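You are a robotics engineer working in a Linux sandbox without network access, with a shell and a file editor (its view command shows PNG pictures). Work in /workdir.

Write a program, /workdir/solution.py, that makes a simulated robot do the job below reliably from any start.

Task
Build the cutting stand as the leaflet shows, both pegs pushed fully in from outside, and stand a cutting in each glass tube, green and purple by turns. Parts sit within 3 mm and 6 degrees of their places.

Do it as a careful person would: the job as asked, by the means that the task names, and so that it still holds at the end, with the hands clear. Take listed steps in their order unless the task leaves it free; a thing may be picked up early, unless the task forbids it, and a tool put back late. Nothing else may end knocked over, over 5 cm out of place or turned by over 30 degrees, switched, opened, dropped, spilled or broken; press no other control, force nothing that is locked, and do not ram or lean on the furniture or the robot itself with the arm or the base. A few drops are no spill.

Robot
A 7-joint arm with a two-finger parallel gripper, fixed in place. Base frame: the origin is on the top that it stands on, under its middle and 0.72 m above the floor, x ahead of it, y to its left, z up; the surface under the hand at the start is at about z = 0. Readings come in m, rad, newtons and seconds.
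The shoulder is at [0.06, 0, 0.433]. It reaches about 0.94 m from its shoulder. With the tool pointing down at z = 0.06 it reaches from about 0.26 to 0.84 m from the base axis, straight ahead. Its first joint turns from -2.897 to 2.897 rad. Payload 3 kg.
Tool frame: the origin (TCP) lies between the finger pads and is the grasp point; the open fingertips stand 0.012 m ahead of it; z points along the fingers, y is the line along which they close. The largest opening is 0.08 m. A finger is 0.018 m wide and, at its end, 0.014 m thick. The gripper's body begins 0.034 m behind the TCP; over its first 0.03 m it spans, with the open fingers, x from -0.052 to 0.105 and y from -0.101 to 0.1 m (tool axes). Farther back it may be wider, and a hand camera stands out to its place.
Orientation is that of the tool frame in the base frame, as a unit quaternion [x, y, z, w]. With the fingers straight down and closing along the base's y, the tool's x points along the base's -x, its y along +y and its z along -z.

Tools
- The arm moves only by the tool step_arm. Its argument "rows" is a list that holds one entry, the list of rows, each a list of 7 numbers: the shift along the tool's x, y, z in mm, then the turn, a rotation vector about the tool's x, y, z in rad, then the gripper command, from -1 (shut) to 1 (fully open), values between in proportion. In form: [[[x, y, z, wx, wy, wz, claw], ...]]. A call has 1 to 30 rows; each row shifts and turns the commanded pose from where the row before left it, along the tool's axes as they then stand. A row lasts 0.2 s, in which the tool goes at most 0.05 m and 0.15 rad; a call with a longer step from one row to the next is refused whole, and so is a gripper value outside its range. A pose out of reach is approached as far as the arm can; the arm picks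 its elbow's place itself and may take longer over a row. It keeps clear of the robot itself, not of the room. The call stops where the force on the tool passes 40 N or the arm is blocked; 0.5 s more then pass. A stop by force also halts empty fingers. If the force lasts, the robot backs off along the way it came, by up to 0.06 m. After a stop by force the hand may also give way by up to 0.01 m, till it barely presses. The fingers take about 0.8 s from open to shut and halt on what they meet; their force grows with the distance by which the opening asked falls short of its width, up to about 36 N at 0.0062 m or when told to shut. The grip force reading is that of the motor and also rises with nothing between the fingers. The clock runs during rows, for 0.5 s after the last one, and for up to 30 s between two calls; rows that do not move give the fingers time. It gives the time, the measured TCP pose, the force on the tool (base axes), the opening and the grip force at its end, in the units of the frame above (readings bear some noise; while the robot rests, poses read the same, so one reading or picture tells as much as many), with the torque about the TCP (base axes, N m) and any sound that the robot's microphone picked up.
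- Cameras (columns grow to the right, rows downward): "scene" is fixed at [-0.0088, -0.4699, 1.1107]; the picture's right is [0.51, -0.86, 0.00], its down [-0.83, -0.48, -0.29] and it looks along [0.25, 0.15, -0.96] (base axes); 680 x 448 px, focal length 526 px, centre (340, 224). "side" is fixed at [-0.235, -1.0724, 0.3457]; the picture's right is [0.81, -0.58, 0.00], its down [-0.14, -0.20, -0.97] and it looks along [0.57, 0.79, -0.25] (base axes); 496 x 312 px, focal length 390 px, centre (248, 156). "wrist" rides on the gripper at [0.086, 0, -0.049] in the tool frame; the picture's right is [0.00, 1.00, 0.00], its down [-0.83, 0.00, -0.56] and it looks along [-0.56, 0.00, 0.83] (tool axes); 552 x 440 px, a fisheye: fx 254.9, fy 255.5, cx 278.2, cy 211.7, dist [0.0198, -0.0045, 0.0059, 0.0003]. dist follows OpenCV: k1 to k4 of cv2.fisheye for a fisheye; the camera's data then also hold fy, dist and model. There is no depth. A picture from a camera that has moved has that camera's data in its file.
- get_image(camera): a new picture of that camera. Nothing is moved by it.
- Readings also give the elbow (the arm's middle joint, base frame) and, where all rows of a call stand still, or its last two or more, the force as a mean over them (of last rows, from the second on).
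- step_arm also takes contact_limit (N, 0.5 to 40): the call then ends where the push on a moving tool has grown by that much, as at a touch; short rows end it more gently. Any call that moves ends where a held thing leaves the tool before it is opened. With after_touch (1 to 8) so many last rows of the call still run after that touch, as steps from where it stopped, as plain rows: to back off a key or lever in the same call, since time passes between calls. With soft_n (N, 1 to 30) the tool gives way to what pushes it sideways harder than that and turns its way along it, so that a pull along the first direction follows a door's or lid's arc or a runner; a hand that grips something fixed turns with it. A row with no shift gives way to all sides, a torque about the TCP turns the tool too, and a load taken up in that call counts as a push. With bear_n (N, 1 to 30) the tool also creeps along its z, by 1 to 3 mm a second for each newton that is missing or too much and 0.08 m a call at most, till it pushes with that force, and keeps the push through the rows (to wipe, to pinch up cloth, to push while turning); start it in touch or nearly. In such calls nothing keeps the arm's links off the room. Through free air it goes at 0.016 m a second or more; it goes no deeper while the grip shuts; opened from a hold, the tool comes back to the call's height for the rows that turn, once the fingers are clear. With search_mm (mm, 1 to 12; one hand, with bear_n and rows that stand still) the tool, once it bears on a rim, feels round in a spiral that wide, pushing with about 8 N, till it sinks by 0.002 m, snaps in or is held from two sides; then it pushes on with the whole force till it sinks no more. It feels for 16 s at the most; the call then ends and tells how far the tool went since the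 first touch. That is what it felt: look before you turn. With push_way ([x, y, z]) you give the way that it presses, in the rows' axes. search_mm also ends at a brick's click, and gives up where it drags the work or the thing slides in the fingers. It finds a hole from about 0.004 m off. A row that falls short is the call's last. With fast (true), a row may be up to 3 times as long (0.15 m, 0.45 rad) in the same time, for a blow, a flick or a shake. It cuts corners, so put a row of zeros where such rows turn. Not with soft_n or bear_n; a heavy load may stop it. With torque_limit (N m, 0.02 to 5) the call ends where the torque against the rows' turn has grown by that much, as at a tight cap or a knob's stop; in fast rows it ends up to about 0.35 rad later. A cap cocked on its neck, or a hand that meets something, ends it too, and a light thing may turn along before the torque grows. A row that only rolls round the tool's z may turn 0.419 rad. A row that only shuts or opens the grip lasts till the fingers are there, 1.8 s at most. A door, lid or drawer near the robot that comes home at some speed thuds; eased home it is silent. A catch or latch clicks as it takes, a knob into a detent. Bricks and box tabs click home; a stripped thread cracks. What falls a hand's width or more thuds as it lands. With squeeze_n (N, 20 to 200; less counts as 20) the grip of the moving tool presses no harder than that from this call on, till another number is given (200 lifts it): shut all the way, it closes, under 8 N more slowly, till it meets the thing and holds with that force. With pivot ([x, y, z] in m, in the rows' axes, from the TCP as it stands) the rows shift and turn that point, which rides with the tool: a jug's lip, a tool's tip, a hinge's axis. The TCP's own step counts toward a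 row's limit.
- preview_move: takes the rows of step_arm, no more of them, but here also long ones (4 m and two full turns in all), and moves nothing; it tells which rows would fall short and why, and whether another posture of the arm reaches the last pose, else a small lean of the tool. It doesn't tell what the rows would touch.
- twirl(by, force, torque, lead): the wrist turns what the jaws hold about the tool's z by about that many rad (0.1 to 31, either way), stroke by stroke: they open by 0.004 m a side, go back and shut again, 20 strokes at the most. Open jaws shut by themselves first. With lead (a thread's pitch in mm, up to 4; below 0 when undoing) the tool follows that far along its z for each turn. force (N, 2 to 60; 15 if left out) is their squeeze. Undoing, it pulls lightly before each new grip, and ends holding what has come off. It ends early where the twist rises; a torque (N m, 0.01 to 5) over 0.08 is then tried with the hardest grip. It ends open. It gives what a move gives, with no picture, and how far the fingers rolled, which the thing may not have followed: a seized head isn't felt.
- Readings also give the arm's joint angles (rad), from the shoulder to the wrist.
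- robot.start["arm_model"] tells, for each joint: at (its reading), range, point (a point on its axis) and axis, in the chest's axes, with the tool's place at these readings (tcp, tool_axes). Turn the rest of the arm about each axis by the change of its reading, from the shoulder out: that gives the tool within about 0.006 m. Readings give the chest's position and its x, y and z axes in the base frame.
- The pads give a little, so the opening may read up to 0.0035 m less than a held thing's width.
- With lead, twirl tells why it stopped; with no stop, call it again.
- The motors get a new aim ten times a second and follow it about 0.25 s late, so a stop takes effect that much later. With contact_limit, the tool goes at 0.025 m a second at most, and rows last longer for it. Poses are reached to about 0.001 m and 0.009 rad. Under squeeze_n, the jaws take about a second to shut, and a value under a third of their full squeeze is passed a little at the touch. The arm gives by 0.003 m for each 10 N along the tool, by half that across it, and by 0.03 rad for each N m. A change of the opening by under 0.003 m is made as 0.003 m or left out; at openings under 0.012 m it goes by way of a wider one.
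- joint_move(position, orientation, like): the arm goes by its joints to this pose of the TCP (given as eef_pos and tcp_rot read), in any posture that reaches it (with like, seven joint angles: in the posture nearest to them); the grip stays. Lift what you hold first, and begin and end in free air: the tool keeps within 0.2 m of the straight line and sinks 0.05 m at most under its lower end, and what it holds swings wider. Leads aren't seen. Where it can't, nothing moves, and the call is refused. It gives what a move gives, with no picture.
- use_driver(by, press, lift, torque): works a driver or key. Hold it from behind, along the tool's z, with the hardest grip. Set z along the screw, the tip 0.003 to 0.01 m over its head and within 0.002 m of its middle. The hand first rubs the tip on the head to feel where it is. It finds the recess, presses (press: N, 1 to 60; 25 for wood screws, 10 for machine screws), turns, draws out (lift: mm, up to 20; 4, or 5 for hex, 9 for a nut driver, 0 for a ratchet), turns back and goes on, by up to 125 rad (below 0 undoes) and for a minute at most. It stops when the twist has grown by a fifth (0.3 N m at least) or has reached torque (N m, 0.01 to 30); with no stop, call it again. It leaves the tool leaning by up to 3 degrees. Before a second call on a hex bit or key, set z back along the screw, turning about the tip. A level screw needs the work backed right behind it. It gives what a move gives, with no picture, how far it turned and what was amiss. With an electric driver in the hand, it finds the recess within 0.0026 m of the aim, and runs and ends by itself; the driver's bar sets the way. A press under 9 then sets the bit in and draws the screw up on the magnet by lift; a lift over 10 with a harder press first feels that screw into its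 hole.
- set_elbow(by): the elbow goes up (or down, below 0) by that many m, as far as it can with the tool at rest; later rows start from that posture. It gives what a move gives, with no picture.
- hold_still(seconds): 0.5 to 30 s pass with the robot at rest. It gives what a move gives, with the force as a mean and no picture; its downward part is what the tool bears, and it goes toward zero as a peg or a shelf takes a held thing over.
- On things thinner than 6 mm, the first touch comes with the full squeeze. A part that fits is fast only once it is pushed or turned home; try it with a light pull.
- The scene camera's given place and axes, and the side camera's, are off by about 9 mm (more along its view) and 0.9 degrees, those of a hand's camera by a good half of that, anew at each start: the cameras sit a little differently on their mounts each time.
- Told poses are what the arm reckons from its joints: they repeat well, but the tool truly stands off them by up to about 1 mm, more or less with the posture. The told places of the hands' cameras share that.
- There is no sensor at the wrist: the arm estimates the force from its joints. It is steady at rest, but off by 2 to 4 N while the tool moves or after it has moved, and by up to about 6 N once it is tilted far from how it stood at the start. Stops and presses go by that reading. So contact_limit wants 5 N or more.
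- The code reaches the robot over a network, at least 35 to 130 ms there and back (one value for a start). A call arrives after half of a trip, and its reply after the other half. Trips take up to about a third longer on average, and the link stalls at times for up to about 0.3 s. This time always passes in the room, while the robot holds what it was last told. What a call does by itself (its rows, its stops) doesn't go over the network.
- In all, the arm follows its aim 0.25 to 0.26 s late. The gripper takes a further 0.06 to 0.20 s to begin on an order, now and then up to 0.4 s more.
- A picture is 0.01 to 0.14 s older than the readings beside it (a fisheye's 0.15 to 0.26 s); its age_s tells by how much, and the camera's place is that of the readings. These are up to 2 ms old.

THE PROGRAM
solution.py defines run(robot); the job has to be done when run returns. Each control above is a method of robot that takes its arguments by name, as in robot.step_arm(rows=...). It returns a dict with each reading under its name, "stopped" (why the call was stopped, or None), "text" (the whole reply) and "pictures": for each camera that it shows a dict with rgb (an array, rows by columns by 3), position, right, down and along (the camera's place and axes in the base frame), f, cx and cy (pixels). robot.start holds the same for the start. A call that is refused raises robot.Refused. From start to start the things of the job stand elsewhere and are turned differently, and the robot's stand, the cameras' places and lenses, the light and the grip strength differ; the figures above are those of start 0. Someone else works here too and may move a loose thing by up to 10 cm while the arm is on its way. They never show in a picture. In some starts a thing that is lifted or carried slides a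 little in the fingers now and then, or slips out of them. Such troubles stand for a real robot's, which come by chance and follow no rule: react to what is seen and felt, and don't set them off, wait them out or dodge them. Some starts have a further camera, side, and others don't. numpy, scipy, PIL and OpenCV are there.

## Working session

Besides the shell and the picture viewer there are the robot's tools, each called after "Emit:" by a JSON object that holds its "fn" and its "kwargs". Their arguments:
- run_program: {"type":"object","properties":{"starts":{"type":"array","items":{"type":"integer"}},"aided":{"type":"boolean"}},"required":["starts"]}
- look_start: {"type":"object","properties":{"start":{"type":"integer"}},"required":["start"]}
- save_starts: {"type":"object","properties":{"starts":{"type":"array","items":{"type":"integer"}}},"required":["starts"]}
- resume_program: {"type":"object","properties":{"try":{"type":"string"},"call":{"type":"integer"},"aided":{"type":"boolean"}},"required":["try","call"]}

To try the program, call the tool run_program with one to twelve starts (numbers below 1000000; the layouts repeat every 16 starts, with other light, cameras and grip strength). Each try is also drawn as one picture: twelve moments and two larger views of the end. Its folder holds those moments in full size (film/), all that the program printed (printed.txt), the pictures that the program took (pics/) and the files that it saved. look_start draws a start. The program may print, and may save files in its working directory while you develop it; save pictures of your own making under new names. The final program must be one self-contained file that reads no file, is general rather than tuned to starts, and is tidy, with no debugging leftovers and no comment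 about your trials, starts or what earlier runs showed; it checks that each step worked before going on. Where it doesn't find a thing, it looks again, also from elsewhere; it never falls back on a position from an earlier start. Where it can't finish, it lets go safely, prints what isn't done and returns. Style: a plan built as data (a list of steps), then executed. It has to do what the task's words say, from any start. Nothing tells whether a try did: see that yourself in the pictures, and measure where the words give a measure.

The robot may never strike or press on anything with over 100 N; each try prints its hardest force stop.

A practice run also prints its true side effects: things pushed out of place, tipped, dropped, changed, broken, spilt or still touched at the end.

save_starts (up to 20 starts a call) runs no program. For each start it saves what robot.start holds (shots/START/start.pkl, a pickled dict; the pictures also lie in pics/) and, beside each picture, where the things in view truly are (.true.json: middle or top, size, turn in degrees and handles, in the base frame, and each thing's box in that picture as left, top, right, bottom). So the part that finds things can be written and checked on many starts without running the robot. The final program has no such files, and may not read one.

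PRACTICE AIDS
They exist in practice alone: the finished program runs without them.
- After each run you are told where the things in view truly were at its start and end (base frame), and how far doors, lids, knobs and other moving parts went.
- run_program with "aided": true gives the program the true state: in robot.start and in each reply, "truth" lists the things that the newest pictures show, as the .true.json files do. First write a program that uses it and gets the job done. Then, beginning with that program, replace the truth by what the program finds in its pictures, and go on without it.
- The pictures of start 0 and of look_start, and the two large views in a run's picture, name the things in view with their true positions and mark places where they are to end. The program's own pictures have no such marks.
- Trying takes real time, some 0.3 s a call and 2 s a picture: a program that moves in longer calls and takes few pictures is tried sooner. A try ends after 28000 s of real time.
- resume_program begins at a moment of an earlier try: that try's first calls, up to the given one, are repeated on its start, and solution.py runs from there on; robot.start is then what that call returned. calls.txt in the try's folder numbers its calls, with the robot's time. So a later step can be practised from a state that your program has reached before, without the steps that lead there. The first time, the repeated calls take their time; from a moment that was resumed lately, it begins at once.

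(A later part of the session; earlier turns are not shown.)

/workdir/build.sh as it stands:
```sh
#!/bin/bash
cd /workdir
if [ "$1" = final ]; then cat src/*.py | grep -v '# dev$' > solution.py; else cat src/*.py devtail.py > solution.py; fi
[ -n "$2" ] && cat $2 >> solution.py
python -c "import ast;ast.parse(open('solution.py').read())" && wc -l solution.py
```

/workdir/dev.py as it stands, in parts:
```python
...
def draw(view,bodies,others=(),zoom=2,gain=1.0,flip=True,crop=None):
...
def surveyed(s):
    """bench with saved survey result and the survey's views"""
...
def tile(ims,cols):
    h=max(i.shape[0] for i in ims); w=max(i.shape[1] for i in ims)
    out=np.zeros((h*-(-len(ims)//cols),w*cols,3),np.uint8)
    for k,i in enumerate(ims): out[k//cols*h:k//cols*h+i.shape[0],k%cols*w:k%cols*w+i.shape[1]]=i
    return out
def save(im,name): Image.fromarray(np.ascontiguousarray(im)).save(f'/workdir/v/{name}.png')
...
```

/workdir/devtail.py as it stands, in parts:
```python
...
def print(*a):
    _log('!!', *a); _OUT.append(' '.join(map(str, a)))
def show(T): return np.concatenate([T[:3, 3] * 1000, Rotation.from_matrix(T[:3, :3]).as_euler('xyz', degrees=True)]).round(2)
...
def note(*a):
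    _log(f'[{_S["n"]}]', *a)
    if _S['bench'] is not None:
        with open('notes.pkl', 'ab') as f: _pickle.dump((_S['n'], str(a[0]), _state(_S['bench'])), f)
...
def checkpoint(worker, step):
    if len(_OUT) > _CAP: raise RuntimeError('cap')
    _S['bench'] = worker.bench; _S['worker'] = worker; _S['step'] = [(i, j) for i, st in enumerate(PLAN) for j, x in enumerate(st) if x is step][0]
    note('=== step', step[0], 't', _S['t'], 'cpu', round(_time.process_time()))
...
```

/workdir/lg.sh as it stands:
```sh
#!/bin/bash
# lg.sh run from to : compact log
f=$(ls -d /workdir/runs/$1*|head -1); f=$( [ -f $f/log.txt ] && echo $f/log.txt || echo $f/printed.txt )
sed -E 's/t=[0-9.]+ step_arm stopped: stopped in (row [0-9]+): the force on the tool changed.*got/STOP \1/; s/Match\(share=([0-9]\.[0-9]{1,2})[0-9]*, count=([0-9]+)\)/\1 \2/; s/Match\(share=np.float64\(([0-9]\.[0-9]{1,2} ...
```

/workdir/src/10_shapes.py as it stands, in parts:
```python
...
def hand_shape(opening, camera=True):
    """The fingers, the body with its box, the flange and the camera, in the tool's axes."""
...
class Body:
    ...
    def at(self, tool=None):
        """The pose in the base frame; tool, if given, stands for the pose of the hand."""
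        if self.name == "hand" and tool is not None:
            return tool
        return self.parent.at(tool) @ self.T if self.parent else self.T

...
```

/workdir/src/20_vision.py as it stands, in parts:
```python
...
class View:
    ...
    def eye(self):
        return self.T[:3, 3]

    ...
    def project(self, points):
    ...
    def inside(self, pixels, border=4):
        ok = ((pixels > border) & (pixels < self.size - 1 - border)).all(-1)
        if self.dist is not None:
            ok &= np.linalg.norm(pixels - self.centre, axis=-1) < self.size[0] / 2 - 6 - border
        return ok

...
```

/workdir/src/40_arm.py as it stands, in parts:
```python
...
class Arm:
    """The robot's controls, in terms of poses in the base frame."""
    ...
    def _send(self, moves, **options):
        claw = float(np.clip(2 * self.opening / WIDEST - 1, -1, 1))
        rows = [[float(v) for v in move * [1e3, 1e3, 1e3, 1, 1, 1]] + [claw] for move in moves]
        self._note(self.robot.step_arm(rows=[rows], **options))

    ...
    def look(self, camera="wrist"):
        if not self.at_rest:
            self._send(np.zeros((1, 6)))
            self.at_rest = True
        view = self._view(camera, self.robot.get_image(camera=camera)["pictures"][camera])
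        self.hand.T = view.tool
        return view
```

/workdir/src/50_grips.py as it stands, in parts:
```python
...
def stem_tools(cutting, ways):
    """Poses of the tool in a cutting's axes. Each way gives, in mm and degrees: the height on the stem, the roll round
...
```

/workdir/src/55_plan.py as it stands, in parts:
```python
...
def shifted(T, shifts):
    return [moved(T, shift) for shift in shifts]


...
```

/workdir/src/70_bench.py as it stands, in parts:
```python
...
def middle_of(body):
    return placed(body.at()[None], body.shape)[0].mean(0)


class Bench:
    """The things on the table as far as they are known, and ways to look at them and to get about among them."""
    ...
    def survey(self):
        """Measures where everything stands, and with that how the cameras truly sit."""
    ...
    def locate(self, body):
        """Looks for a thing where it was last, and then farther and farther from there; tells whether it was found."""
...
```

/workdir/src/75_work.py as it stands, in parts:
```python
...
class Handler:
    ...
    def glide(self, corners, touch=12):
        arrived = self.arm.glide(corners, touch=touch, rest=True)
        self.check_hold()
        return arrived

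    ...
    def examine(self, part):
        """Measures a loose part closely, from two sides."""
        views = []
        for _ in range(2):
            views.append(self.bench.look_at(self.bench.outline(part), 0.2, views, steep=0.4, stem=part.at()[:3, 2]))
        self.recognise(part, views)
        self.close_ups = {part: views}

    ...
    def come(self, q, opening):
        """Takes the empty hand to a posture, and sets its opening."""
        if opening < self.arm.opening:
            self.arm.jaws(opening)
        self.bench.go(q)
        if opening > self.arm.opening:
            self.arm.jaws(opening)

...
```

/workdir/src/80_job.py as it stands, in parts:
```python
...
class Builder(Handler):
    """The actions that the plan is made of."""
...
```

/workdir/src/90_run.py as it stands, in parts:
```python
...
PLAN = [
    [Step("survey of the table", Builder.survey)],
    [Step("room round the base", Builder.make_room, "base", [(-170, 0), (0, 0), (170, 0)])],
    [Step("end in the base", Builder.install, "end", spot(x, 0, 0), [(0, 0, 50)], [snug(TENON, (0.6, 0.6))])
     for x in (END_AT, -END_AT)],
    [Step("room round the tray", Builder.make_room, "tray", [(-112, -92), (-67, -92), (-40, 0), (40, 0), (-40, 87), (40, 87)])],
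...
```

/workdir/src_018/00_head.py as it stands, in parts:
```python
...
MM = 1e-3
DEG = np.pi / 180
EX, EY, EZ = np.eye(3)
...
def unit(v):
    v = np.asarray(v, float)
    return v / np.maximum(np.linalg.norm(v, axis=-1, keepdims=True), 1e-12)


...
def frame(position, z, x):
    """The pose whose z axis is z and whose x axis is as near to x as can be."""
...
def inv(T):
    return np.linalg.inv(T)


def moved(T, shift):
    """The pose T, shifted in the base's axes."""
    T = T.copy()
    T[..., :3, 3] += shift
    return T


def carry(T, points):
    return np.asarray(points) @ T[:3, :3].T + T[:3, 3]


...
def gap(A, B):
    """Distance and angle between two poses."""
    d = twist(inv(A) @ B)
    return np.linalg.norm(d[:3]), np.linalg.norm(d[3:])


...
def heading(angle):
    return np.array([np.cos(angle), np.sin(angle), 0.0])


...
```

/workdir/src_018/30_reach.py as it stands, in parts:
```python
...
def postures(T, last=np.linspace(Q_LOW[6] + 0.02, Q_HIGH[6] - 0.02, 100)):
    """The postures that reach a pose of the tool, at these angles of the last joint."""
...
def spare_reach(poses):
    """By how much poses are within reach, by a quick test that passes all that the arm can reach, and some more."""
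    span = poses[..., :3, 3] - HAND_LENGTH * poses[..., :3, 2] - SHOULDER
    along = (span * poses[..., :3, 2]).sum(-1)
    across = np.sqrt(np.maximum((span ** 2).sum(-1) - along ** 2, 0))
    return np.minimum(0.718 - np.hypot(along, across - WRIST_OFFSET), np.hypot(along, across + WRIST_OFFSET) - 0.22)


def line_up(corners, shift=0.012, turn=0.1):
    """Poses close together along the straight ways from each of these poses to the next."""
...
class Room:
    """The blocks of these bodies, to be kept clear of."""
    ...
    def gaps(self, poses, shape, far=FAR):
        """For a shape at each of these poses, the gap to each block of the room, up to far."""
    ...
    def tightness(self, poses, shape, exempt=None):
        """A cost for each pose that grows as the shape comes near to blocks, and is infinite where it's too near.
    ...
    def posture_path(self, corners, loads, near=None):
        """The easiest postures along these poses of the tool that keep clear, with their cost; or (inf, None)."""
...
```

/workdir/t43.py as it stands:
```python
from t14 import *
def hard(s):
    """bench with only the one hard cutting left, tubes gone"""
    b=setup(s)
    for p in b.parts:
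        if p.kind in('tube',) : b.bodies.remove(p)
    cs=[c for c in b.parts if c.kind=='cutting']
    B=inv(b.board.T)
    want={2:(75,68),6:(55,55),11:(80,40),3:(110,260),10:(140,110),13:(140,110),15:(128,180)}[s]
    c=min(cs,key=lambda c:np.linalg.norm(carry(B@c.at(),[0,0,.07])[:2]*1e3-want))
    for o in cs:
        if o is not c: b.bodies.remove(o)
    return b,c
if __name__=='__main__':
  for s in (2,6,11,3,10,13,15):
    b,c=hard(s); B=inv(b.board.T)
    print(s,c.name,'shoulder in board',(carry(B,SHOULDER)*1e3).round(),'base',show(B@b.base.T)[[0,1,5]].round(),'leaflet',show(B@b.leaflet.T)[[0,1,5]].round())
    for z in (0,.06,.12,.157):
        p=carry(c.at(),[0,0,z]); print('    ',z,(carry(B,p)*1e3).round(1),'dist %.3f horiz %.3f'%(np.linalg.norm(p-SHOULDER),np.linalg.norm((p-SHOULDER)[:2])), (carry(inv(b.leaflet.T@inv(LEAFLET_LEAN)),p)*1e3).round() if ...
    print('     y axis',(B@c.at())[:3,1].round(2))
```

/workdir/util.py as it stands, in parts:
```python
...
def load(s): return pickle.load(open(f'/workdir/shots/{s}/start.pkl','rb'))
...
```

```bash
cd /workdir && cat util.py; ls shots/3 shots/3/pics 2>/dev/null | head -20; python - <<'EOF'
import json,glob
f=sorted(glob.glob('/workdir/shots/3/**/*scene*.true.json',recursive=True))[0]
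d=json.load(open(f))
print(type(d))
for x in (d if isinstance(d,list) else d.get('things',d)): 
    print(x)
EOF
```

```text
import numpy as np, pickle, json, cv2
from PIL import Image
def load(s): return pickle.load(open(f'/workdir/shots/{s}/start.pkl','rb'))
def truth(s):
    seen={}
    for c in ['scene','side','wrist']:
        try: t=json.load(open(f'/workdir/shots/{s}/pics/000_{c}.true.json'))
        except Exception: continue
        for th in t['things']: seen[(th['name'],tuple(th['centre']))]=th
    return [seen[k] for k in sorted(seen)]
def Rc(p): return np.array([p['right'],p['down'],p['along']],float)
def ray(p,uv):
    uv=np.asarray(uv,float)
    x=(uv[...,0]-p['cx'])/p['f']; y=(uv[...,1]-p['cy'])/p.get('fy',p['f'])
    if p.get('model')=='fisheye':
        td=np.hypot(x,y); k=p['dist']; t=td.copy()
        for _ in range(10): t=td/(1+k[0]*t**2+k[1]*t**4+k[2]*t**6+k[3]*t**8)
        s=np.sin(t)/np.maximum(td,1e-9); d=np.stack([x*s,y*s,np.cos(t)],-1)
    else:
        d=np.stack([x,y,np.ones_like(x)],-1); d/=np.linalg.norm(d,axis=-1,keepdims=True)
    return d@Rc(p)
def proj(p,P):
    c=(np.asarray(P,float)-p['position'])@Rc(p).T
    if p.get('model')=='fisheye':
        r=np.hypot(c[...,0],c[...,1]); t=np.arctan2(r,c[...,2]); k=p['dist']
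        s=t*(1+k[0]*t**2+k[1]*t**4+k[2]*t**6+k[3]*t**8)/np.maximum(r,1e-9)
    else: s=1/c[...,2]
    return np.stack([p['cx']+p['f']*c[...,0]*s,p['cy']+p.get('fy',p['f'])*c[...,1]*s],-1)
def onz(p,uv,z):
    d=ray(p,uv); o=np.asarray(p['position']); return o+d*((z-o[2])/d[...,2])[...,None]
def tri(obs):
    A=np.zeros((3,3));b=np.zeros(3)
    for p,uv in obs:
        d=ray(p,uv);M=np.eye(3)-np.outer(d,d);A+=M;b+=M@np.asarray(p['position'])
    return np.linalg.solve(A,b)
from scipy.spatial.transform import Rotation as Rot
from PIL import ImageDraw
def ortho(p,O,ex,ey,xr,yr,res,grid=None,gain=1.0):
    """image with columns along ex and rows along ey; ranges in mm"""
    xs=np.arange(xr[0],xr[1],res);ys=np.arange(yr[0],yr[1],res)
    X,Y=np.meshgrid(xs,ys)
    P=np.asarray(O)+(X[...,None]*np.asarray(ex)+Y[...,None]*np.asarray(ey))/1000
    uv=proj(p,P).astype(np.float32)
    im=cv2.remap(p['rgb'],uv[...,0],uv[...,1],cv2.INTER_CUBIC)
    im=np.clip(im.astype(float)*gain,0,255).astype(np.uint8)
    if grid:
        I=Image.fromarray(im);D=ImageDraw.Draw(I,'RGBA')
        for x in np.arange(np.ceil(xr[0]/grid)*grid,xr[1],grid):
            c=(x-xr[0])/res; D.line([(c,0),(c,len(ys))],fill=(0,255,255,50)); D.text((c+1,0),f'{x:.0f}',fill=(255,255,0))
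        for y in np.arange(np.ceil(yr[0]/grid)*grid,yr[1],grid):
            c=(y-yr[0])/res; D.line([(0,c),(len(xs),c)],fill=(0,255,255,50)); D.text((0,c),f'{y:.0f}',fill=(255,255,0))
        im=np.array(I)
    return im
def tool(o): return np.array(o['eef_pos']),Rot.from_quat(o['tcp_rot']).as_matrix()
shots/3:
pics
start.pkl

shots/3/pics:
000_scene.json
000_scene.png
000_scene.true.json
000_side.json
000_side.png
000_side.true.json
000_wrist.json
000_wrist.png
000_wrist.true.json
<class 'dict'>
{'name': 'cutting stand base', 'centre': [0.35, 0.313, 0.011], 'size': [0.276, 0.084, 0.022], 'yaw': 85.0, 'tilt': 0, 'foot_top_z': [0.0, 0.022], 'box': [215, 183, 362, 271]}
{'name': 'stand end', 'centre': [0.223, 0.087, 0.067], 'size': [0.012, 0.052, 0.119], 'yaw': 91.0, 'tilt': 0, 'foot_top_z': [0.008, 0.127], 'box': [184, 109, 206, 150]}
{'name': 'cross peg', 'centre': [0.42, 0.088, 0.015], 'size': [0.014, 0.014, 0.04], 'yaw': -60.0, 'tilt': 90, 'foot_top_z': [0.008, 0.022], 'box': [158, 225, 180, 236]}
{'name': 'stand end', 'centre': [0.303, 0.088, 0.067], 'size': [0.012, 0.052, 0.119], 'yaw': 91.0, 'tilt': 0, 'foot_top_z': [0.008, 0.127], 'box': [169, 147, 194, 186]}
{'name': 'cross peg', 'centre': [0.375, 0.088, 0.015], 'size': [0.014, 0.014, 0.04], 'yaw': -60.0, 'tilt': 90, 'foot_top_z': [0.008, 0.022], 'box': [166, 205, 187, 215]}
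{'name': 'lower rail', 'centre': [0.309, -0.002, 0.02], 'size': [0.276, 0.056, 0.01], 'yaw': -179.0, 'tilt': 0, 'foot_top_z': [0.015, 0.025], 'box': [106, 103, 181, 234]}
{'name': 'top rail', 'centre': [0.31, -0.089, 0.02], 'size': [0.276, 0.056, 0.01], 'yaw': -179.0, 'tilt': 0, 'foot_top_z': [0.015, 0.025], 'box': [64, 94, 141, 223]}
{'name': 'glass tube', 'centre': [0.335, 0.54, 0.066], 'size': [0.025, 0.024, 0.115], 'yaw': 90.0, 'tilt': 0, 'foot_top_z': [0.008, 0.123], 'box': [397, 226, 415, 251]}
{'name': 'mint cutting', 'centre': [0.212, 0.497, 0.011], 'size': [0.034, 0.069, 0.157], 'yaw': 85.0, 'tilt': 84, 'foot_top_z': [-0.03, 0.053], 'box': [376, 166, 406, 222]}
{'name': 'glass tube', 'centre': [0.335, 0.59, 0.066], 'size': [0.025, 0.024, 0.115], 'yaw': 90.0, 'tilt': 0, 'foot_top_z': [0.008, 0.123], 'box': [422, 233, 443, 258]}
{'name': 'inch plant cutting', 'centre': [0.218, 0.692, 0.086], 'size': [0.034, 0.069, 0.157], 'yaw': 94.0, 'tilt': 3, 'foot_top_z': [0.007, 0.166], 'box': [493, 172, 521, 209]}
{'name': 'glass tube', 'centre': [0.335, 0.64, 0.066], 'size': [0.025, 0.024, 0.115], 'yaw': 90.0, 'tilt': 0, 'foot_top_z': [0.008, 0.123], 'box': [448, 241, 470, 265]}
{'name': 'mint cutting', 'centre': [0.194, 0.625, 0.05], 'size': [0.034, 0.069, 0.157], 'yaw': -165.0, 'tilt': 114, 'foot_top_z': [-0.01, 0.111], 'box': [427, 167, 498, 206]}
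{'name': 'glass tube', 'centre': [0.335, 0.69, 0.066], 'size': [0.025, 0.024, 0.115], 'yaw': 90.0, 'tilt': 0, 'foot_top_z': [0.008, 0.123], 'box': [474, 248, 498, 272]}
{'name': 'inch plant cutting', 'centre': [0.14, 0.829, 0.008], 'size': [0.034, 0.069, 0.157], 'yaw': -63.0, 'tilt': 86, 'foot_top_z': [-0.026, 0.043], 'box': [541, 160, 583, 232]}
{'name': 'glass tube', 'centre': [0.335, 0.74, 0.066], 'size': [0.025, 0.024, 0.115], 'yaw': 90.0, 'tilt': 0, 'foot_top_z': [0.008, 0.123], 'box': [500, 255, 527, 279]}
```

```bash
cd /workdir && cat > /tmp/e.py <<'EOF'
from t43 import *
b,views=surveyed(3)
bb,c=hard(3)
ims=[]
for v in views[-6:]:
    p=v.project(carry(c.at(),[[0,0,.09]]))[0]
    if v.inside(p[None],20)[0]:
        x,y=p.astype(int); r=75
        im=np.pad(v.rgb,((r,r),(r,r),(0,0)))[y:y+2*r,x:x+2*r]
        ims.append(cv2.resize(np.clip(im*1.3,0,255).astype(np.uint8),None,fx=2.4,fy=2.4,interpolation=cv2.INTER_CUBIC))
p=pickle.load(open('shots/3/start.pkl','rb'))['pictures']
print(len(ims),list(p))
save(tile(ims,3),'ov')
EOF
PYTHONPATH=. python /tmp/e.py
```

```text
Traceback (most recent call last):
  File "/tmp/e.py", line 1, in <module>
    from t43 import *
  File "/workdir/t43.py", line 1, in <module>
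    from t14 import *
  File "/workdir/t14.py", line 1, in <module>
    from dev import *
  File "/workdir/dev.py", line 3, in <module>
    exec(compile(_src,'solution_dev','exec'))
    ~~~~^^^^^^^^^^^^^^^^^^^^^^^^^^^^^^^^^^^^^
  File "solution_dev", line 9, in <module>
    for b in bodies:
    ^^^^^^
ModuleNotFoundError: No module named 'cv2'
```

View /workdir/v/ov.png

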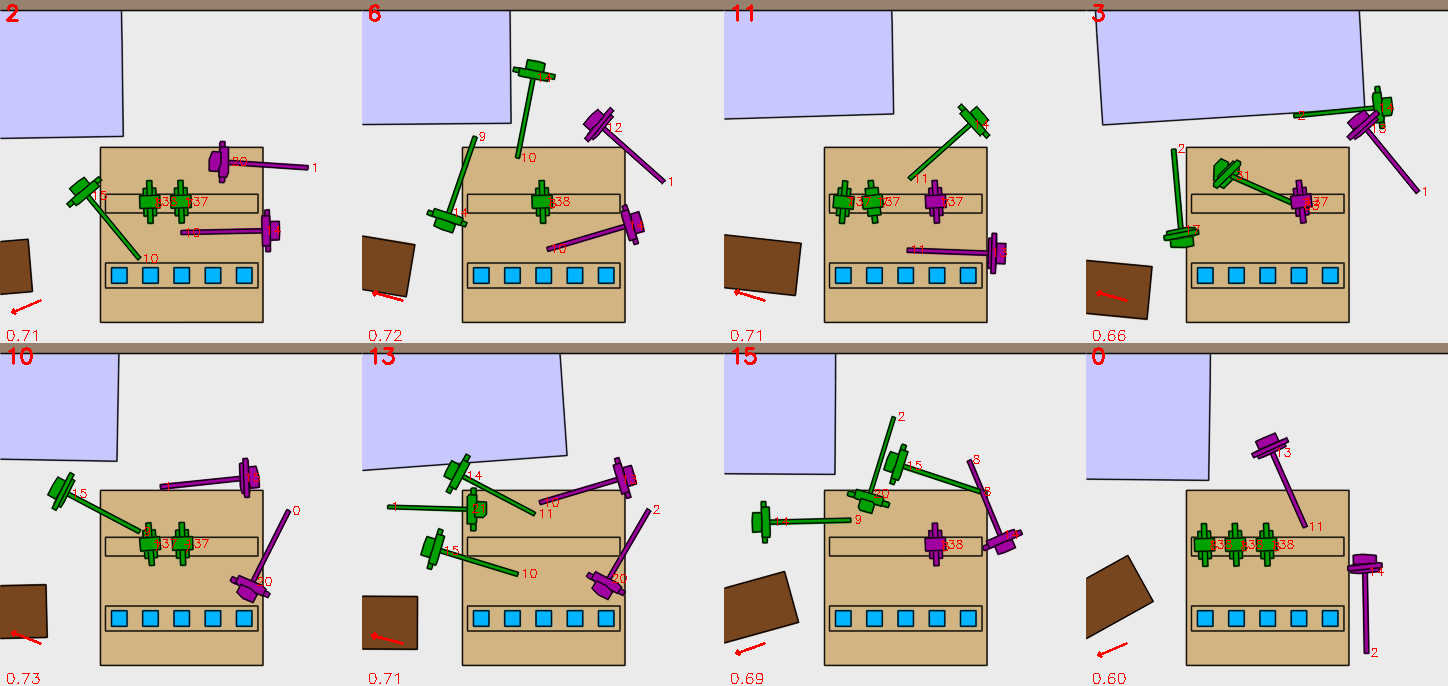

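```bash
cd /workdir && cat > py <<'EOF'
#!/bin/bash
cd /workdir; PYTHONPATH=/workdir:$PYTHONPATH exec python "$@"
EOF
chmod +x py; ./py /tmp/e.py
```

```text
6 ['scene', 'wrist', 'side']
```

View /workdir/v/ov.png

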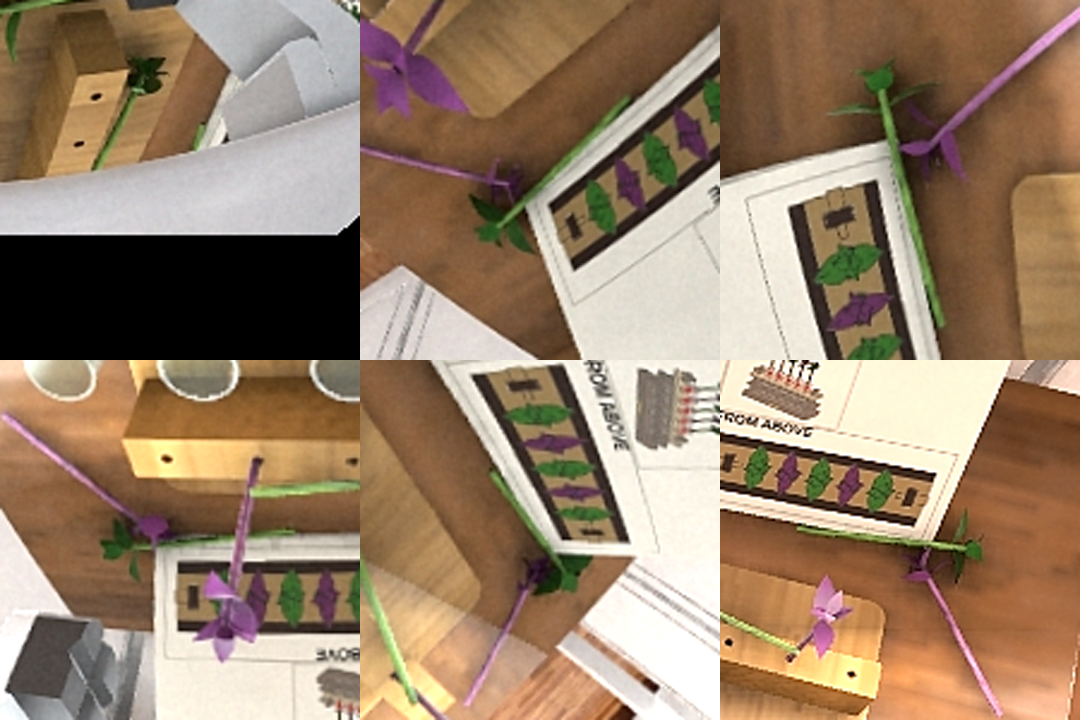

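```bash
cd /workdir && cat > t44.py <<'EOF'
from t43 import *
def explore(b,c,opening,skew,umin=0.5,label=''):
    room=b.room([c]); hand=hand_shape(opening); own=Room([c]); draw=np.random.default_rng(0)
    names=[x.name for x in b.bodies if x is not c and x.parent is not b.arm.hand for _ in x.shape.blocks]
    high=np.array([124,35,60,skew,6,1]); low=np.array([6,-35,-60,-skew,umin,-1])
    ways=draw.uniform(low,high,(6000,6))
    def score(ways):
        tools=c.at()@stem_tools(c,ways); G=room.gaps(tools,hand,0.012)
        g=np.minimum(G.min(1),own.gap(tools,hand)+.004)
        return np.minimum(np.minimum(g,spare_reach(tools)-.002),(ways[:,4]-umin)*MM),G,tools
    for scale in 0.1*0.7**np.arange(12):
        sc,G,tools=score(ways); best=ways[np.argsort(-sc)[:50]]
        ways=np.concatenate([best,np.clip(np.repeat(best,12,0)+scale*(high-low)*draw.normal(size=(600,6)),low,high)])
    sc,G,tools=score(best[:1])
    print(label,opening,skew,'score %.1f'%(sc[0]*1e3),best[0].round(1),'reach %.1f'%(spare_reach(tools)[0]*1e3),len(postures(tools[0])),[(names[i],round(G[0,i]*1e3,1)) for i in np.argsort(G[0])[:3]])
if __name__=='__main__':
  for s in (2,6,11,3,10,13,15):
    b,c=hard(s)
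    for op,sk in ((.009,3),(.014,12),(.024,28)): explore(b,c,op,sk,label=str(s))
EOF
./py t44.py
```

```text
2 0.009 3 score 1.1 [52.3  5.  -1.7  0.4  1.6 -1. ] reach 32.4 22 [('board', np.float64(1.1)), ('board', np.float64(1.1)), ('board', np.float64(1.1))]
2 0.014 12 score 0.0 [ 6.9  5.6 -1.8  1.4  0.5 -0.6] reach 73.5 30 [('board', np.float64(0.0)), ('board', np.float64(0.0)), ('board', np.float64(0.3))]
2 0.024 28 score -3.1 [  6.    8.6  -1.9 -28.    0.5  -0.1] reach 76.5 22 [('board', np.float64(-3.1)), ('board', np.float64(-3.1)), ('board', np.float64(-1.3))]
6 0.009 3 score 0.3 [53.4  4.2  8.2  0.9  0.8 -0.8] reach 2.4 2 [('board', np.float64(0.3)), ('board', np.float64(0.4)), ('board', np.float64(1.7))]
6 0.014 12 score 0.3 [57.3  4.   8.3 12.   0.8  0.6] reach 2.3 14 [('board', np.float64(0.3)), ('board', np.float64(0.3)), ('board', np.float64(1.8))]
6 0.024 28 score -0.5 [70.4  4.2 12.1 19.3  0.5 -0. ] reach 1.6 11 [('board', np.float64(-0.5)), ('board', np.float64(-0.5)), ('board', np.float64(2.0))]
11 0.009 3 score -6.6 [50.  -3.8 -0.5 -2.1  0.5  1. ] reach 4.2 14 [('board', np.float64(-6.6)), ('board', np.float64(-6.6)), ('board', np.float64(2.6))]
11 0.014 12 score -7.4 [ 6.2 -4.  -1.1 -2.3  0.5  0.9] reach 42.8 26 [('board', np.float64(-7.4)), ('board', np.float64(-7.4)), ('board', np.float64(1.8))]
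11 0.024 28 score -11.4 [ 6.  -6.3 -6.5 28.   0.8 -1. ] reach 29.9 23 [('board', np.float64(-11.4)), ('board', np.float64(-11.4)), ('board', np.float64(0.9))]
3 0.009 3 score -6.3 [101.1  31.3   4.5  -2.8   0.8  -0.5] reach -4.0 0 [('table', np.float64(-6.3)), ('leaflet', np.float64(-6.1)), ('board', np.float64(-5.9))]
3 0.014 12 score -5.2 [103.9  31.1   6.3 -11.8   0.5  -0.2] reach -3.1 0 [('leaflet', np.float64(-5.2)), ('table', np.float64(-5.1)), ('board', np.float64(7.3))]
3 0.024 28 score -1.7 [114.2  27.5  13.9  28.    0.5  -0.7] reach 13.9 18 [('leaflet', np.float64(-1.7)), ('board', np.float64(-1.5)), ('board', np.float64(-1.5))]
10 0.009 3 score -13.0 [ 51.6  31.5 -11.7  -2.9   0.5  -0.4] reach -11.0 0 [('board', np.float64(-13.0)), ('board', np.float64(-13.0)), ('table', np.float64(-4.6))]
10 0.014 12 score -4.2 [123.8  33.8 -27.6 -12.    0.5   0.5] reach -2.1 0 [('board', np.float64(-4.1)), ('board', np.float64(-3.9)), ('board', np.float64(-2.1))]
10 0.024 28 score -2.6 [120.7  35.  -22.6 -18.5   0.5   0.6] reach -0.6 8 [('board', np.float64(-2.6)), ('board', np.float64(-1.2)), ('board', np.float64(5.0))]
13 0.009 3 score -7.0 [ 46.2  28.2 -11.9  -2.1   0.5  -0.1] reach -5.0 0 [('board', np.float64(-7.0)), ('board', np.float64(-6.8)), ('table', np.float64(-0.6))]
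13 0.014 12 score -6.7 [ 44.4  29.5 -15.2  -9.2   0.5  -0.4] reach -4.7 0 [('board', np.float64(-6.7)), ('board', np.float64(-6.2)), ('table', np.float64(-1.9))]
13 0.024 28 score 0.4 [112.3  29.2 -28.8 -28.    0.9   0.6] reach 3.1 14 [('board', np.float64(0.6)), ('board', np.float64(1.1)), ('board', np.float64(4.0))]
15 0.009 3 score -1.8 [38.3 24.9 -5.3  2.5  0.5  0.4] reach 0.3 9 [('board', np.float64(-1.8)), ('table', np.float64(2.3)), ('board', np.float64(3.4))]
15 0.014 12 score -1.6 [35.1 25.5 -4.9 -2.5  0.5  0.6] reach 0.4 9 [('board', np.float64(-1.6)), ('board', np.float64(-0.3)), ('table', np.float64(1.3))]
15 0.024 28 score 0.6 [ 46.1  19.9 -18.4  27.8   1.1   0.4] reach 2.6 14 [('board', np.float64(0.6)), ('table', np.float64(1.0)), ('board', np.float64(1.4))]
```

```bash
cd /workdir && cat restore.py; cat > x5.py <<'EOF'
def _run(robot):
    w = Builder(Bench(Arm(robot))); b, arm = w.bench, w.arm
    checkpoint(w, PLAN[0][0]); b.survey()
    lying = [c for c in b.parts if c.kind == 'cutting' and c in b.bodies and abs(c.at()[2, 2]) < .5]
    lying.sort(key=lambda c: np.linalg.norm(middle_of(c)))
    for c, z, way, depth in ((lying[0], 60, 'side', 1.5), (lying[0], 70, 'axial', 1.5), (lying[0], 100, 'back', 2.5), (lying[1], 60, 'axial', 1.5), (lying[1], 60, 'side', 1.5)):
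        w.examine(c); T0 = c.at(); p = carry(T0, z * MM * EZ); ax = unit(T0[:3, 2] * [1, 1, 0])
        side = np.cross(ax, EZ); side *= -np.sign(side @ p)
        d = {'side': 0.025 * side, 'axial': -0.025 * ax * np.sign(ax @ p), 'back': -0.02 * side}[way]
        room = b.room([c]); best = (np.inf,)
        for yaw in range(0, 360, 15):
            T = frame(p + 0.0145 * EZ, -EZ, heading(yaw * DEG))
            cs = shifted(T, [0.05 * EZ, 0 * EZ, d, d + 0.05 * EZ])
            cost = room.tightness(line_up(cs), hand_shape(0.0)).max()
            if np.isfinite(cost):
                e, q = room.posture_path(cs, [(hand_shape(0.0), np.eye(4))])
                if q is not None and cost + e < best[0]: best = (cost + e, T, q[0])
        if len(best) == 1: print('no room', way); continue
        _, T, q = best
        w.come(q, 0.0)
        arm.glide([moved(T, 0.004 * EZ)], touch=10, rest=True); f0 = arm.force
        arm.glide([moved(T, -0.006 * EZ)], speed=0.005, touch=5)
        note('touch', show(inv(T) @ arm.T), arm.force - f0)
        top = arm.T[2, 3]; T[2, 3] = top - depth * MM
        arm.glide([T], rest=True); note('pressed', show(inv(T) @ arm.T), arm.force - f0); arm.look()
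        arm.glide([moved(T, d)], speed=0.02, rest=True); note('dragged', show(inv(moved(T, d)) @ arm.T), arm.force - f0); arm.look()
        arm.glide([moved(T, d + 0.05 * EZ)], rest=True)
        b.bodies.remove(c); ok = b.locate(c); b.bodies.append(c)
        print(way, ok, 'asked', d / MM, 'moved', (carry(c.at(), z * MM * EZ) - p) / MM, 'turn', (np.arctan2(*c.at()[1::-1, 2]) - np.arctan2(*T0[1::-1, 2])) / DEG)
EOF
./build.sh dev x5.py
```

```text
def restore(robot):
    r = robot.hold_still(seconds=0.5)
    robot.start = dict(r); robot.start['pictures'] = {c: robot.get_image(camera=c)['pictures'][c] for c in ('wrist', 'scene')}
    arm = Arm(robot); bench = Bench(arm); w = Builder(bench)
    for k, T in _STATE['mounts'].items(): arm.mounts[k].T = T
    pool = [bench.board, bench.tray, bench.base, bench.leaflet, bench.counter] + bench.parts + bench.bodies
    by = {'hand': arm.hand, 'board': bench.board, 'tray': bench.tray, 'base': bench.base, None: None}
    every = []; bench.bodies = []
    for (name, kind, col, W, T, par), known in zip(_STATE['bodies'], _STATE['known']):
        c = [b for b in pool if b.name == name]
        if c: b = c[0]; pool.remove(b)
        else: b = Body(name, cutting_shape(), kind=kind, colour=col); bench.parts.append(b)
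        b.T, b.parent = T, by[par]; every.append(b)
        if known: bench.bodies.append(b)
        if par == 'hand': w.part = b
    arm.opening = _STATE['opening']; w.anchor = _STATE['anchor']; w.way_out = _STATE['way_out']
    if _STATE['grip']: w.grip = Grip(*_STATE['grip'])
    for k, T in _STATE['homes']: w.homes[every[k]] = T
    _S['bench'] = bench; _S['worker'] = w
    return w
def carry_on(w, stages=99):
    i, j = _STATE['step']
    for stage in ([PLAN[i][j:]] + PLAN[i + 1:])[:stages]:
        if work_through(stage, w): print('FAILED'); break
def go(w): carry_on(w)
def _run(robot):
    go(restore(robot))
def truths(robot, cams=('wrist', 'scene')):
    out = {}
    for c in cams:
        for t in robot.get_image(camera=c).get('truth', []):
            out[(t['name'], tuple(t['centre']))] = t
    return list(out.values())
2607 solution.py
```

Emit:
{"fn": "run_program", "kwargs": {"starts": [6,13]}}

```text
start 6: the program ran to its end; ended at 174 s after 107 calls; force stops 0; side effects: none; picture: runs/025_start6/film.png
truly, at the start (base frame, m): cutting stand base middle [0.314, 0.353, 0.011], turned 82.0 degrees; stand end middle [0.196, 0.102, 0.067], turned 94.0 degrees; cross peg middle [0.392, 0.113, 0.015], turned -57.0 degrees; stand end middle [0.275, 0.107, 0.067], turned 94.0 degrees; cross peg middle [0.347, 0.11, 0.015], turned -57.0 degrees; lower rail middle [0.286, 0.017, 0.02], turned -176.0 degrees; top rail middle [0.291, -0.07, 0.02], turned -176.0 degrees; glass tube middle [0.338, 0.603, 0.066], turned 91.0 degrees; mint cutting middle [0.192, 0.564, 0.013], turned 66.0 degrees; glass tube middle [0.337, 0.653, 0.066], turned 91.0 degrees; inch plant cutting middle [0.269, 0.783, 0.012], turned -165.0 degrees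; glass tube middle [0.336, 0.703, 0.066], turned 91.0 degrees; mint cutting middle [0.071, 0.669, 0.013], turned -105.0 degrees; glass tube middle [0.335, 0.753, 0.066], turned 91.0 degrees; inch plant cutting middle [0.131, 0.83, 0.008], turned -52.0 degrees; glass tube middle [0.334, 0.803, 0.066], turned 91.0 degrees
truly, at the end (base frame, m): cutting stand base middle [0.314, 0.353, 0.011], turned 82.0 degrees; stand end middle [0.196, 0.102, 0.067], turned 94.0 degrees; cross peg middle [0.392, 0.113, 0.015], turned -57.0 degrees; stand end middle [0.275, 0.107, 0.067], turned 94.0 degrees; cross peg middle [0.347, 0.11, 0.015], turned -57.0 degrees; lower rail middle [0.286, 0.017, 0.02], turned -176.0 degrees; top rail middle [0.291, -0.07, 0.02], turned -176.0 degrees; glass tube middle [0.338, 0.603, 0.066], turned 91.0 degrees; mint cutting middle [0.177, 0.558, 0.009], turned 58.0 degrees; glass tube middle [0.337, 0.653, 0.066], turned 91.0 degrees; inch plant cutting middle [0.269, 0.783, 0.012], turned -165.0 degrees; glass tube middle [0.336, 0.703, 0.066], turned 91.0 degrees; mint cutting middle [0.071, 0.669, 0.013], turned -105.0 degrees; glass tube middle [0.335, 0.753, 0.066], turned 91.0 degrees; inch plant cutting middle [0.131, 0.83, 0.008], turned -52.0 degrees; glass tube middle [0.334, 0.803, 0.066], turned 91.0 degrees
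5 messages; last: no room axial | no room side real 155

start 13: the program ran to its end; ended at 177 s after 103 calls; force stops 0; side effects: none; picture: runs/025_start13/film.png
truly, at the start (base frame, m): cutting stand base middle [0.341, 0.35, 0.011], turned 90.0 degrees; stand end middle [0.194, 0.112, 0.067], turned 93.0 degrees; cross peg middle [0.391, 0.121, 0.015], turned -58.0 degrees; stand end middle [0.274, 0.116, 0.067], turned 93.0 degrees; cross peg middle [0.346, 0.118, 0.015], turned -58.0 degrees; lower rail middle [0.283, 0.026, 0.02], turned -177.0 degrees; top rail middle [0.287, -0.061, 0.02], turned -177.0 degrees; glass tube middle [0.335, 0.59, 0.066], turned 90.0 degrees; mint cutting middle [0.242, 0.573, 0.013], turned -23.0 degrees; glass tube middle [0.335, 0.64, 0.066], turned 90.0 degrees; inch plant cutting middle [0.127, 0.76, 0.012], turned -166.0 degrees; glass tube middle [0.335, 0.69, 0.066], turned 90.0 degrees; mint cutting middle [0.131, 0.606, 0.014], turned -19.0 degrees; glass tube middle [0.335, 0.74, 0.066], turned 90.0 degrees; inch plant cutting middle [0.23, 0.819, 0.013], turned 39.0 degrees; glass tube middle [0.335, 0.79, 0.066], turned 90.0 degrees
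truly, at the end (base frame, m): cutting stand base middle [0.341, 0.35, 0.011], turned 90.0 degrees; stand end middle [0.194, 0.112, 0.067], turned 93.0 degrees; cross peg middle [0.391, 0.121, 0.015], turned -58.0 degrees; stand end middle [0.274, 0.116, 0.067], turned 93.0 degrees; cross peg middle [0.346, 0.118, 0.015], turned -58.0 degrees; lower rail middle [0.283, 0.026, 0.02], turned -177.0 degrees; top rail middle [0.287, -0.061, 0.02], turned -177.0 degrees; glass tube middle [0.335, 0.59, 0.066], turned 90.0 degrees; mint cutting middle [0.242, 0.573, 0.013], turned -23.0 degrees; glass tube middle [0.335, 0.64, 0.066], turned 90.0 degrees; inch plant cutting middle [0.127, 0.76, 0.012], turned -166.0 degrees; glass tube middle [0.335, 0.69, 0.066], turned 90.0 degrees; mint cutting middle [0.127, 0.589, 0.014], turned -18.0 degrees; glass tube middle [0.335, 0.74, 0.066], turned 90.0 degrees; inch plant cutting middle [0.23, 0.819, 0.013], turned 39.0 degrees; glass tube middle [0.335, 0.79, 0.066], turned 90.0 degrees
5 messages; last: no room axial | no room side real 162
```

```bash
cd /workdir && ./lg.sh 025_start6 | grep -v recogn; ./lg.sh 025_start13| grep -v recogn
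```

```text
[0] === step survey of the table t 0 cpu 0
 [40] STOP row 5 touch F=[0.3, 0.0, -0.7]
[40] touch [-0.09 -0.06 -0.39 0.17 0.19 -0.03] [-0.4 -0.8 -0.9]
[41] pressed [0.05 -0.06 -0.9 0.02 0.26 -0.03] [-0.6 -1.1 1.1]
[43] dragged [-0.44 0.34 -0.1 0.17 0.19 -0.03] [-1.3 1.5 -0.2]
[57] search green cutting True [111.61 574.06 3.67 -84.35 -43.44 -108.16]
!! side True asked [-7.43 -23.87 0.] moved [-4.09 -10.41 -4.25] turn 3.03227095735938
 [69] STOP row 6 touch F=[2.2, 1.6, 0.5]
[69] touch [0.44 -0.4 -1.07 0. 0. -0.02] [2.2 0.1 1.2]
[70] pressed [0.34 -0.23 -0.8 -0.03 0.11 -0.02] [2.3 1.2 1.7]
[72] dragged [-0.05 0.13 -0.1 0. 0. -0.02] [1.9 0.3 -0.9]
[86] search green cutting True [105.14 575.15 3.49 -85.69 6.14 -103.34]
!! axial True asked [-24.34 5.71 -0.] moved [-6.89 1.76 0.09] turn -0.5975194379157652
!! no room back
!! no room axial
!! no room side
[0] === step survey of the table t 0 cpu 0
 [39] STOP row 8 touch F=[0.9, -0.1, 1.8]
[39] touch [0.21 0.05 -0.85 0.15 -0.06 -0.18] [0.9 0.2 -0.7]
[40] pressed [0.14 0.12 -1. 0.15 -0.06 -0.18] [0.7 -0.4 1.]
[42] dragged [0.23 -0.47 0.1 0.15 -0.06 -0.18] [-0.2 1. -2.5]
[56] search green cutting True [169.86 676.82 8.99 64.01 -84.42 -0.54]
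!! side True asked [22.16 -11.58 -0.] moved [2.67 -0.34 -0.91] turn 1.1672728595027213
 [65] STOP row 7 touch F=[0.6, -0.8, 1.8]
[65] touch [0.04 -0.37 -0.57 0. 0.11 0.] [-0.1 0.9 -1.1]
[66] pressed [0.14 -0.47 -1.1 0. 0.11 0.] [0.4 0.8 0.]
[68] dragged [0.63 -1.12 -1.2 -0. 0.11 -0.11] [2.3 4.2 1.8]
[82] search green cutting True [159.07 662.61 10.15 86.39 -39. -21.48]
!! axial True asked [-11.19 -22.36 0.] moved [-7.26 -15.41 0.25] turn 2.8354531837202113
!! no room back
!! no room axial
!! no room side
```

```bash
cd /workdir && python - <<'EOF'
s=open('x5.py').read()
a=s.index("        arm.glide([moved(T, 0.004 * EZ)]"); b=s.index("        arm.glide([moved(T, d + 0.05 * EZ)]")
s=s[:a]+'''        arm.glide([moved(T, 0.002 * EZ)], touch=10, rest=True); f0 = arm.force
        arm._send(np.zeros((4, 6)), bear_n=depth); arm.aim = arm.T
        note('pressed', show(inv(T) @ arm.T), arm.force - f0, arm.stopped); arm.look()
        n = int(np.linalg.norm(d) / 0.003); mv = np.concatenate([d @ arm.T[:3, :3] / n, np.zeros(3)])
        arm._send(np.tile(mv, (n, 1)), bear_n=depth); arm.aim = arm.T
        note('dragged', show(inv(moved(T, d)) @ arm.T), arm.force - f0, arm.stopped); arm.look()
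'''+s[b:]
s=s.replace("((lying[0], 60, 'side', 1.5), (lying[0], 70, 'axial', 1.5), (lying[0], 100, 'back', 2.5), (lying[1], 60, 'axial', 1.5), (lying[1], 60, 'side', 1.5))",
 "((lying[0], 70, 'axial', 5), (lying[0], 50, 'side', 5), (lying[0], 70, 'back', 7), (lying[0], 70, 'side', 7))")
open('x5.py','w').write(s)
EOF
./build.sh dev x5.py
```

```text
2607 solution.py
```

Emit:
{"fn": "run_program", "kwargs": {"starts": [6,13]}}

```text
start 6: the program ran to its end; ended at 229 s after 146 calls; force stops 0; side effects: none; picture: runs/026_start6/film.png
truly, at the start (base frame, m): cutting stand base middle [0.314, 0.353, 0.011], turned 82.0 degrees; stand end middle [0.196, 0.102, 0.067], turned 94.0 degrees; cross peg middle [0.392, 0.113, 0.015], turned -57.0 degrees; stand end middle [0.275, 0.107, 0.067], turned 94.0 degrees; cross peg middle [0.347, 0.11, 0.015], turned -57.0 degrees; lower rail middle [0.286, 0.017, 0.02], turned -176.0 degrees; top rail middle [0.291, -0.07, 0.02], turned -176.0 degrees; glass tube middle [0.338, 0.603, 0.066], turned 91.0 degrees; mint cutting middle [0.192, 0.564, 0.013], turned 66.0 degrees; glass tube middle [0.337, 0.653, 0.066], turned 91.0 degrees; inch plant cutting middle [0.269, 0.783, 0.012], turned -165.0 degrees; glass tube middle [0.336, 0.703, 0.066], turned 91.0 degrees; mint cutting middle [0.071, 0.669, 0.013], turned -105.0 degrees; glass tube middle [0.335, 0.753, 0.066], turned 91.0 degrees; inch plant cutting middle [0.131, 0.83, 0.008], turned -52.0 degrees; glass tube middle [0.334, 0.803, 0.066], turned 91.0 degrees
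truly, at the end (base frame, m): cutting stand base middle [0.314, 0.353, 0.011], turned 82.0 degrees; stand end middle [0.196, 0.102, 0.067], turned 94.0 degrees; cross peg middle [0.392, 0.113, 0.015], turned -57.0 degrees; stand end middle [0.275, 0.107, 0.067], turned 94.0 degrees; cross peg middle [0.347, 0.11, 0.015], turned -57.0 degrees; lower rail middle [0.286, 0.017, 0.02], turned -176.0 degrees; top rail middle [0.291, -0.07, 0.02], turned -176.0 degrees; glass tube middle [0.338, 0.603, 0.066], turned 91.0 degrees; mint cutting middle [0.168, 0.543, 0.009], turned 53.0 degrees; glass tube middle [0.337, 0.653, 0.066], turned 91.0 degrees; inch plant cutting middle [0.269, 0.783, 0.012], turned -165.0 degrees; glass tube middle [0.336, 0.703, 0.066], turned 91.0 degrees; mint cutting middle [0.072, 0.669, 0.013], turned -105.0 degrees; glass tube middle [0.335, 0.753, 0.066], turned 91.0 degrees; inch plant cutting middle [0.131, 0.83, 0.008], turned -52.0 degrees; glass tube middle [0.334, 0.803, 0.066], turned 91.0 degrees
4 messages; last: back True asked [ 5.05 19.35 -0.  ] moved [ 0.59 -1.03  0.16] turn -1.9371783824015618 | side True asked [ -7.05 -23.99   0.  ] moved [ -3.61 -13.7    0.03] turn -3.20704432342627 real 204

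start 13: the program ran to its end; ended at 195 s after 121 calls; force stops 0; side effects: none; picture: runs/026_start13/film.png
truly, at the start (base frame, m): cutting stand base middle [0.341, 0.35, 0.011], turned 90.0 degrees; stand end middle [0.194, 0.112, 0.067], turned 93.0 degrees; cross peg middle [0.391, 0.121, 0.015], turned -58.0 degrees; stand end middle [0.274, 0.116, 0.067], turned 93.0 degrees; cross peg middle [0.346, 0.118, 0.015], turned -58.0 degrees; lower rail middle [0.283, 0.026, 0.02], turned -177.0 degrees; top rail middle [0.287, -0.061, 0.02], turned -177.0 degrees; glass tube middle [0.335, 0.59, 0.066], turned 90.0 degrees; mint cutting middle [0.242, 0.573, 0.013], turned -23.0 degrees; glass tube middle [0.335, 0.64, 0.066], turned 90.0 degrees; inch plant cutting middle [0.127, 0.76, 0.012], turned -166.0 degrees; glass tube middle [0.335, 0.69, 0.066], turned 90.0 degrees; mint cutting middle [0.131, 0.606, 0.014], turned -19.0 degrees; glass tube middle [0.335, 0.74, 0.066], turned 90.0 degrees; inch plant cutting middle [0.23, 0.819, 0.013], turned 39.0 degrees; glass tube middle [0.335, 0.79, 0.066], turned 90.0 degrees
truly, at the end (base frame, m): cutting stand base middle [0.341, 0.35, 0.011], turned 90.0 degrees; stand end middle [0.194, 0.112, 0.067], turned 93.0 degrees; cross peg middle [0.391, 0.121, 0.015], turned -58.0 degrees; stand end middle [0.274, 0.116, 0.067], turned 93.0 degrees; cross peg middle [0.346, 0.118, 0.015], turned -58.0 degrees; lower rail middle [0.283, 0.026, 0.02], turned -177.0 degrees; top rail middle [0.287, -0.061, 0.02], turned -177.0 degrees; glass tube middle [0.335, 0.59, 0.066], turned 90.0 degrees; mint cutting middle [0.242, 0.573, 0.013], turned -23.0 degrees; glass tube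 middle [0.335, 0.64, 0.066], turned 90.0 degrees; inch plant cutting middle [0.127, 0.76, 0.012], turned -166.0 degrees; glass tube middle [0.335, 0.69, 0.066], turned 90.0 degrees; mint cutting middle [0.119, 0.598, 0.014], turned -12.0 degrees; glass tube middle [0.335, 0.74, 0.066], turned 90.0 degrees; inch plant cutting middle [0.23, 0.819, 0.013], turned 39.0 degrees; glass tube middle [0.335, 0.79, 0.066], turned 90.0 degrees
4 messages; last: back True asked [-18.     8.71   0.  ] moved [-10.99  11.77  -0.16] turn 6.536032176782007 | side True asked [23.58 -8.3  -0.  ] moved [ 6.23 -0.37 -0.17] turn 0.9513863320292494 real 179
```

```bash
cd /workdir && ./lg.sh 026_start6 | grep -v recogn; ./lg.sh 026_start13| grep -v recogn
```

```text
[0] === step survey of the table t 0 cpu 0
[41] pressed [0.04 -0.26 1.42 -0.09 0.33 -0.02] [-0.7 -2. 4.5] None
[44] dragged [1.95 1.41 1.22 -0.09 0.33 0.09] [6.6 -2.9 6.6] None
[59] search green cutting True [100.25 595.61 8.16 87.08 14.05 70.53]
!! axial True asked [-23.88 7.39 -0.] moved [-17.04 6.58 -1.] turn -1.5526140794048355
[71] pressed [-0. -0.65 0.99 0.11 -0.01 -0.07] [0.6 -3.4 6.3] None
[74] dragged [-0.26 -1.44 4.69 0.34 -0.04 -0.18] [0.8 0.6 4.2] None
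[90] search green cutting True [94.05 578.82 11.44 89.02 65.63 74.61]
!! side True asked [-7.86 -23.73 0.] moved [-4.88 -12.98 0.] turn 3.8125794701286
[100] pressed [0.16 -0.34 0.22 0.19 0.17 0.09] [0.2 -2.2 4.7] None
[103] dragged [-0.98 0.33 2.62 -0.11 -0.03 0.09] [1. -1.8 3.6] None
[119] search green cutting True [95.67 579.85 1.52 69.1 73.79 53.29]
!! back True asked [5.05 19.35 -0.] moved [0.59 -1.03 0.16] turn -1.9371783824015618
[128] pressed [-0. -0.21 0.15 0.05 0.25 0.34] [-0.6 0. 4.5] None
[131] dragged [2.04 -1.45 1.15 0.21 0.53 0.2] [1.9 3.3 4.6] None
[146] search green cutting True [93.5 569.05 1.27 71.14 71.4 52.48]
!! side True asked [-7.05 -23.99 0.] moved [-3.61 -13.7 0.03] turn -3.207044323426278
[0] === step survey of the table t 0 cpu 0
[39] pressed [-0. 0.07 -1.23 0. -0.11 0.] [-0.3 -0.3 1.5] None
[42] dragged [1.17 -1.29 -1.53 0.11 0. 0.] [3.2 2.5 2.4] None
[57] search green cutting True [158.82 664.26 8.91 86.85 -4.55 -24.98]
!! axial True asked [-11.57 -22.16 0.] moved [-6.78 -13.73 0.17] turn 2.340351048982726
!! no room side
[74] pressed [-0.13 -0.02 0.02 -0. 0.11 -0.23] [0. -1.4 2.9] None
[77] dragged [1.87 -0.91 0.82 -0. 0.23 -0.23] [3.2 -3.7 5.7] None
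[92] search green cutting True [139.55 675.58 10.94 84.06 -69.63 -13.71]
!! back True asked [-18. 8.71 0.] moved [-10.99 11.77 -0.16] turn 6.536032176782007
[103] pressed [-0. -0.42 0.16 0.11 -0.23 0.11] [0.5 -1.6 2.6] None
[106] dragged [0.22 -0.22 4.26 0.11 -0.23 0.11] [-1.1 0.8 0.3] None
[121] search green cutting True [144.57 675.07 10.77 84.08 -69.58 -12.9]
!! side True asked [23.58 -8.3 -0.] moved [6.23 -0.37 -0.17] turn 0.9513863320292494
```

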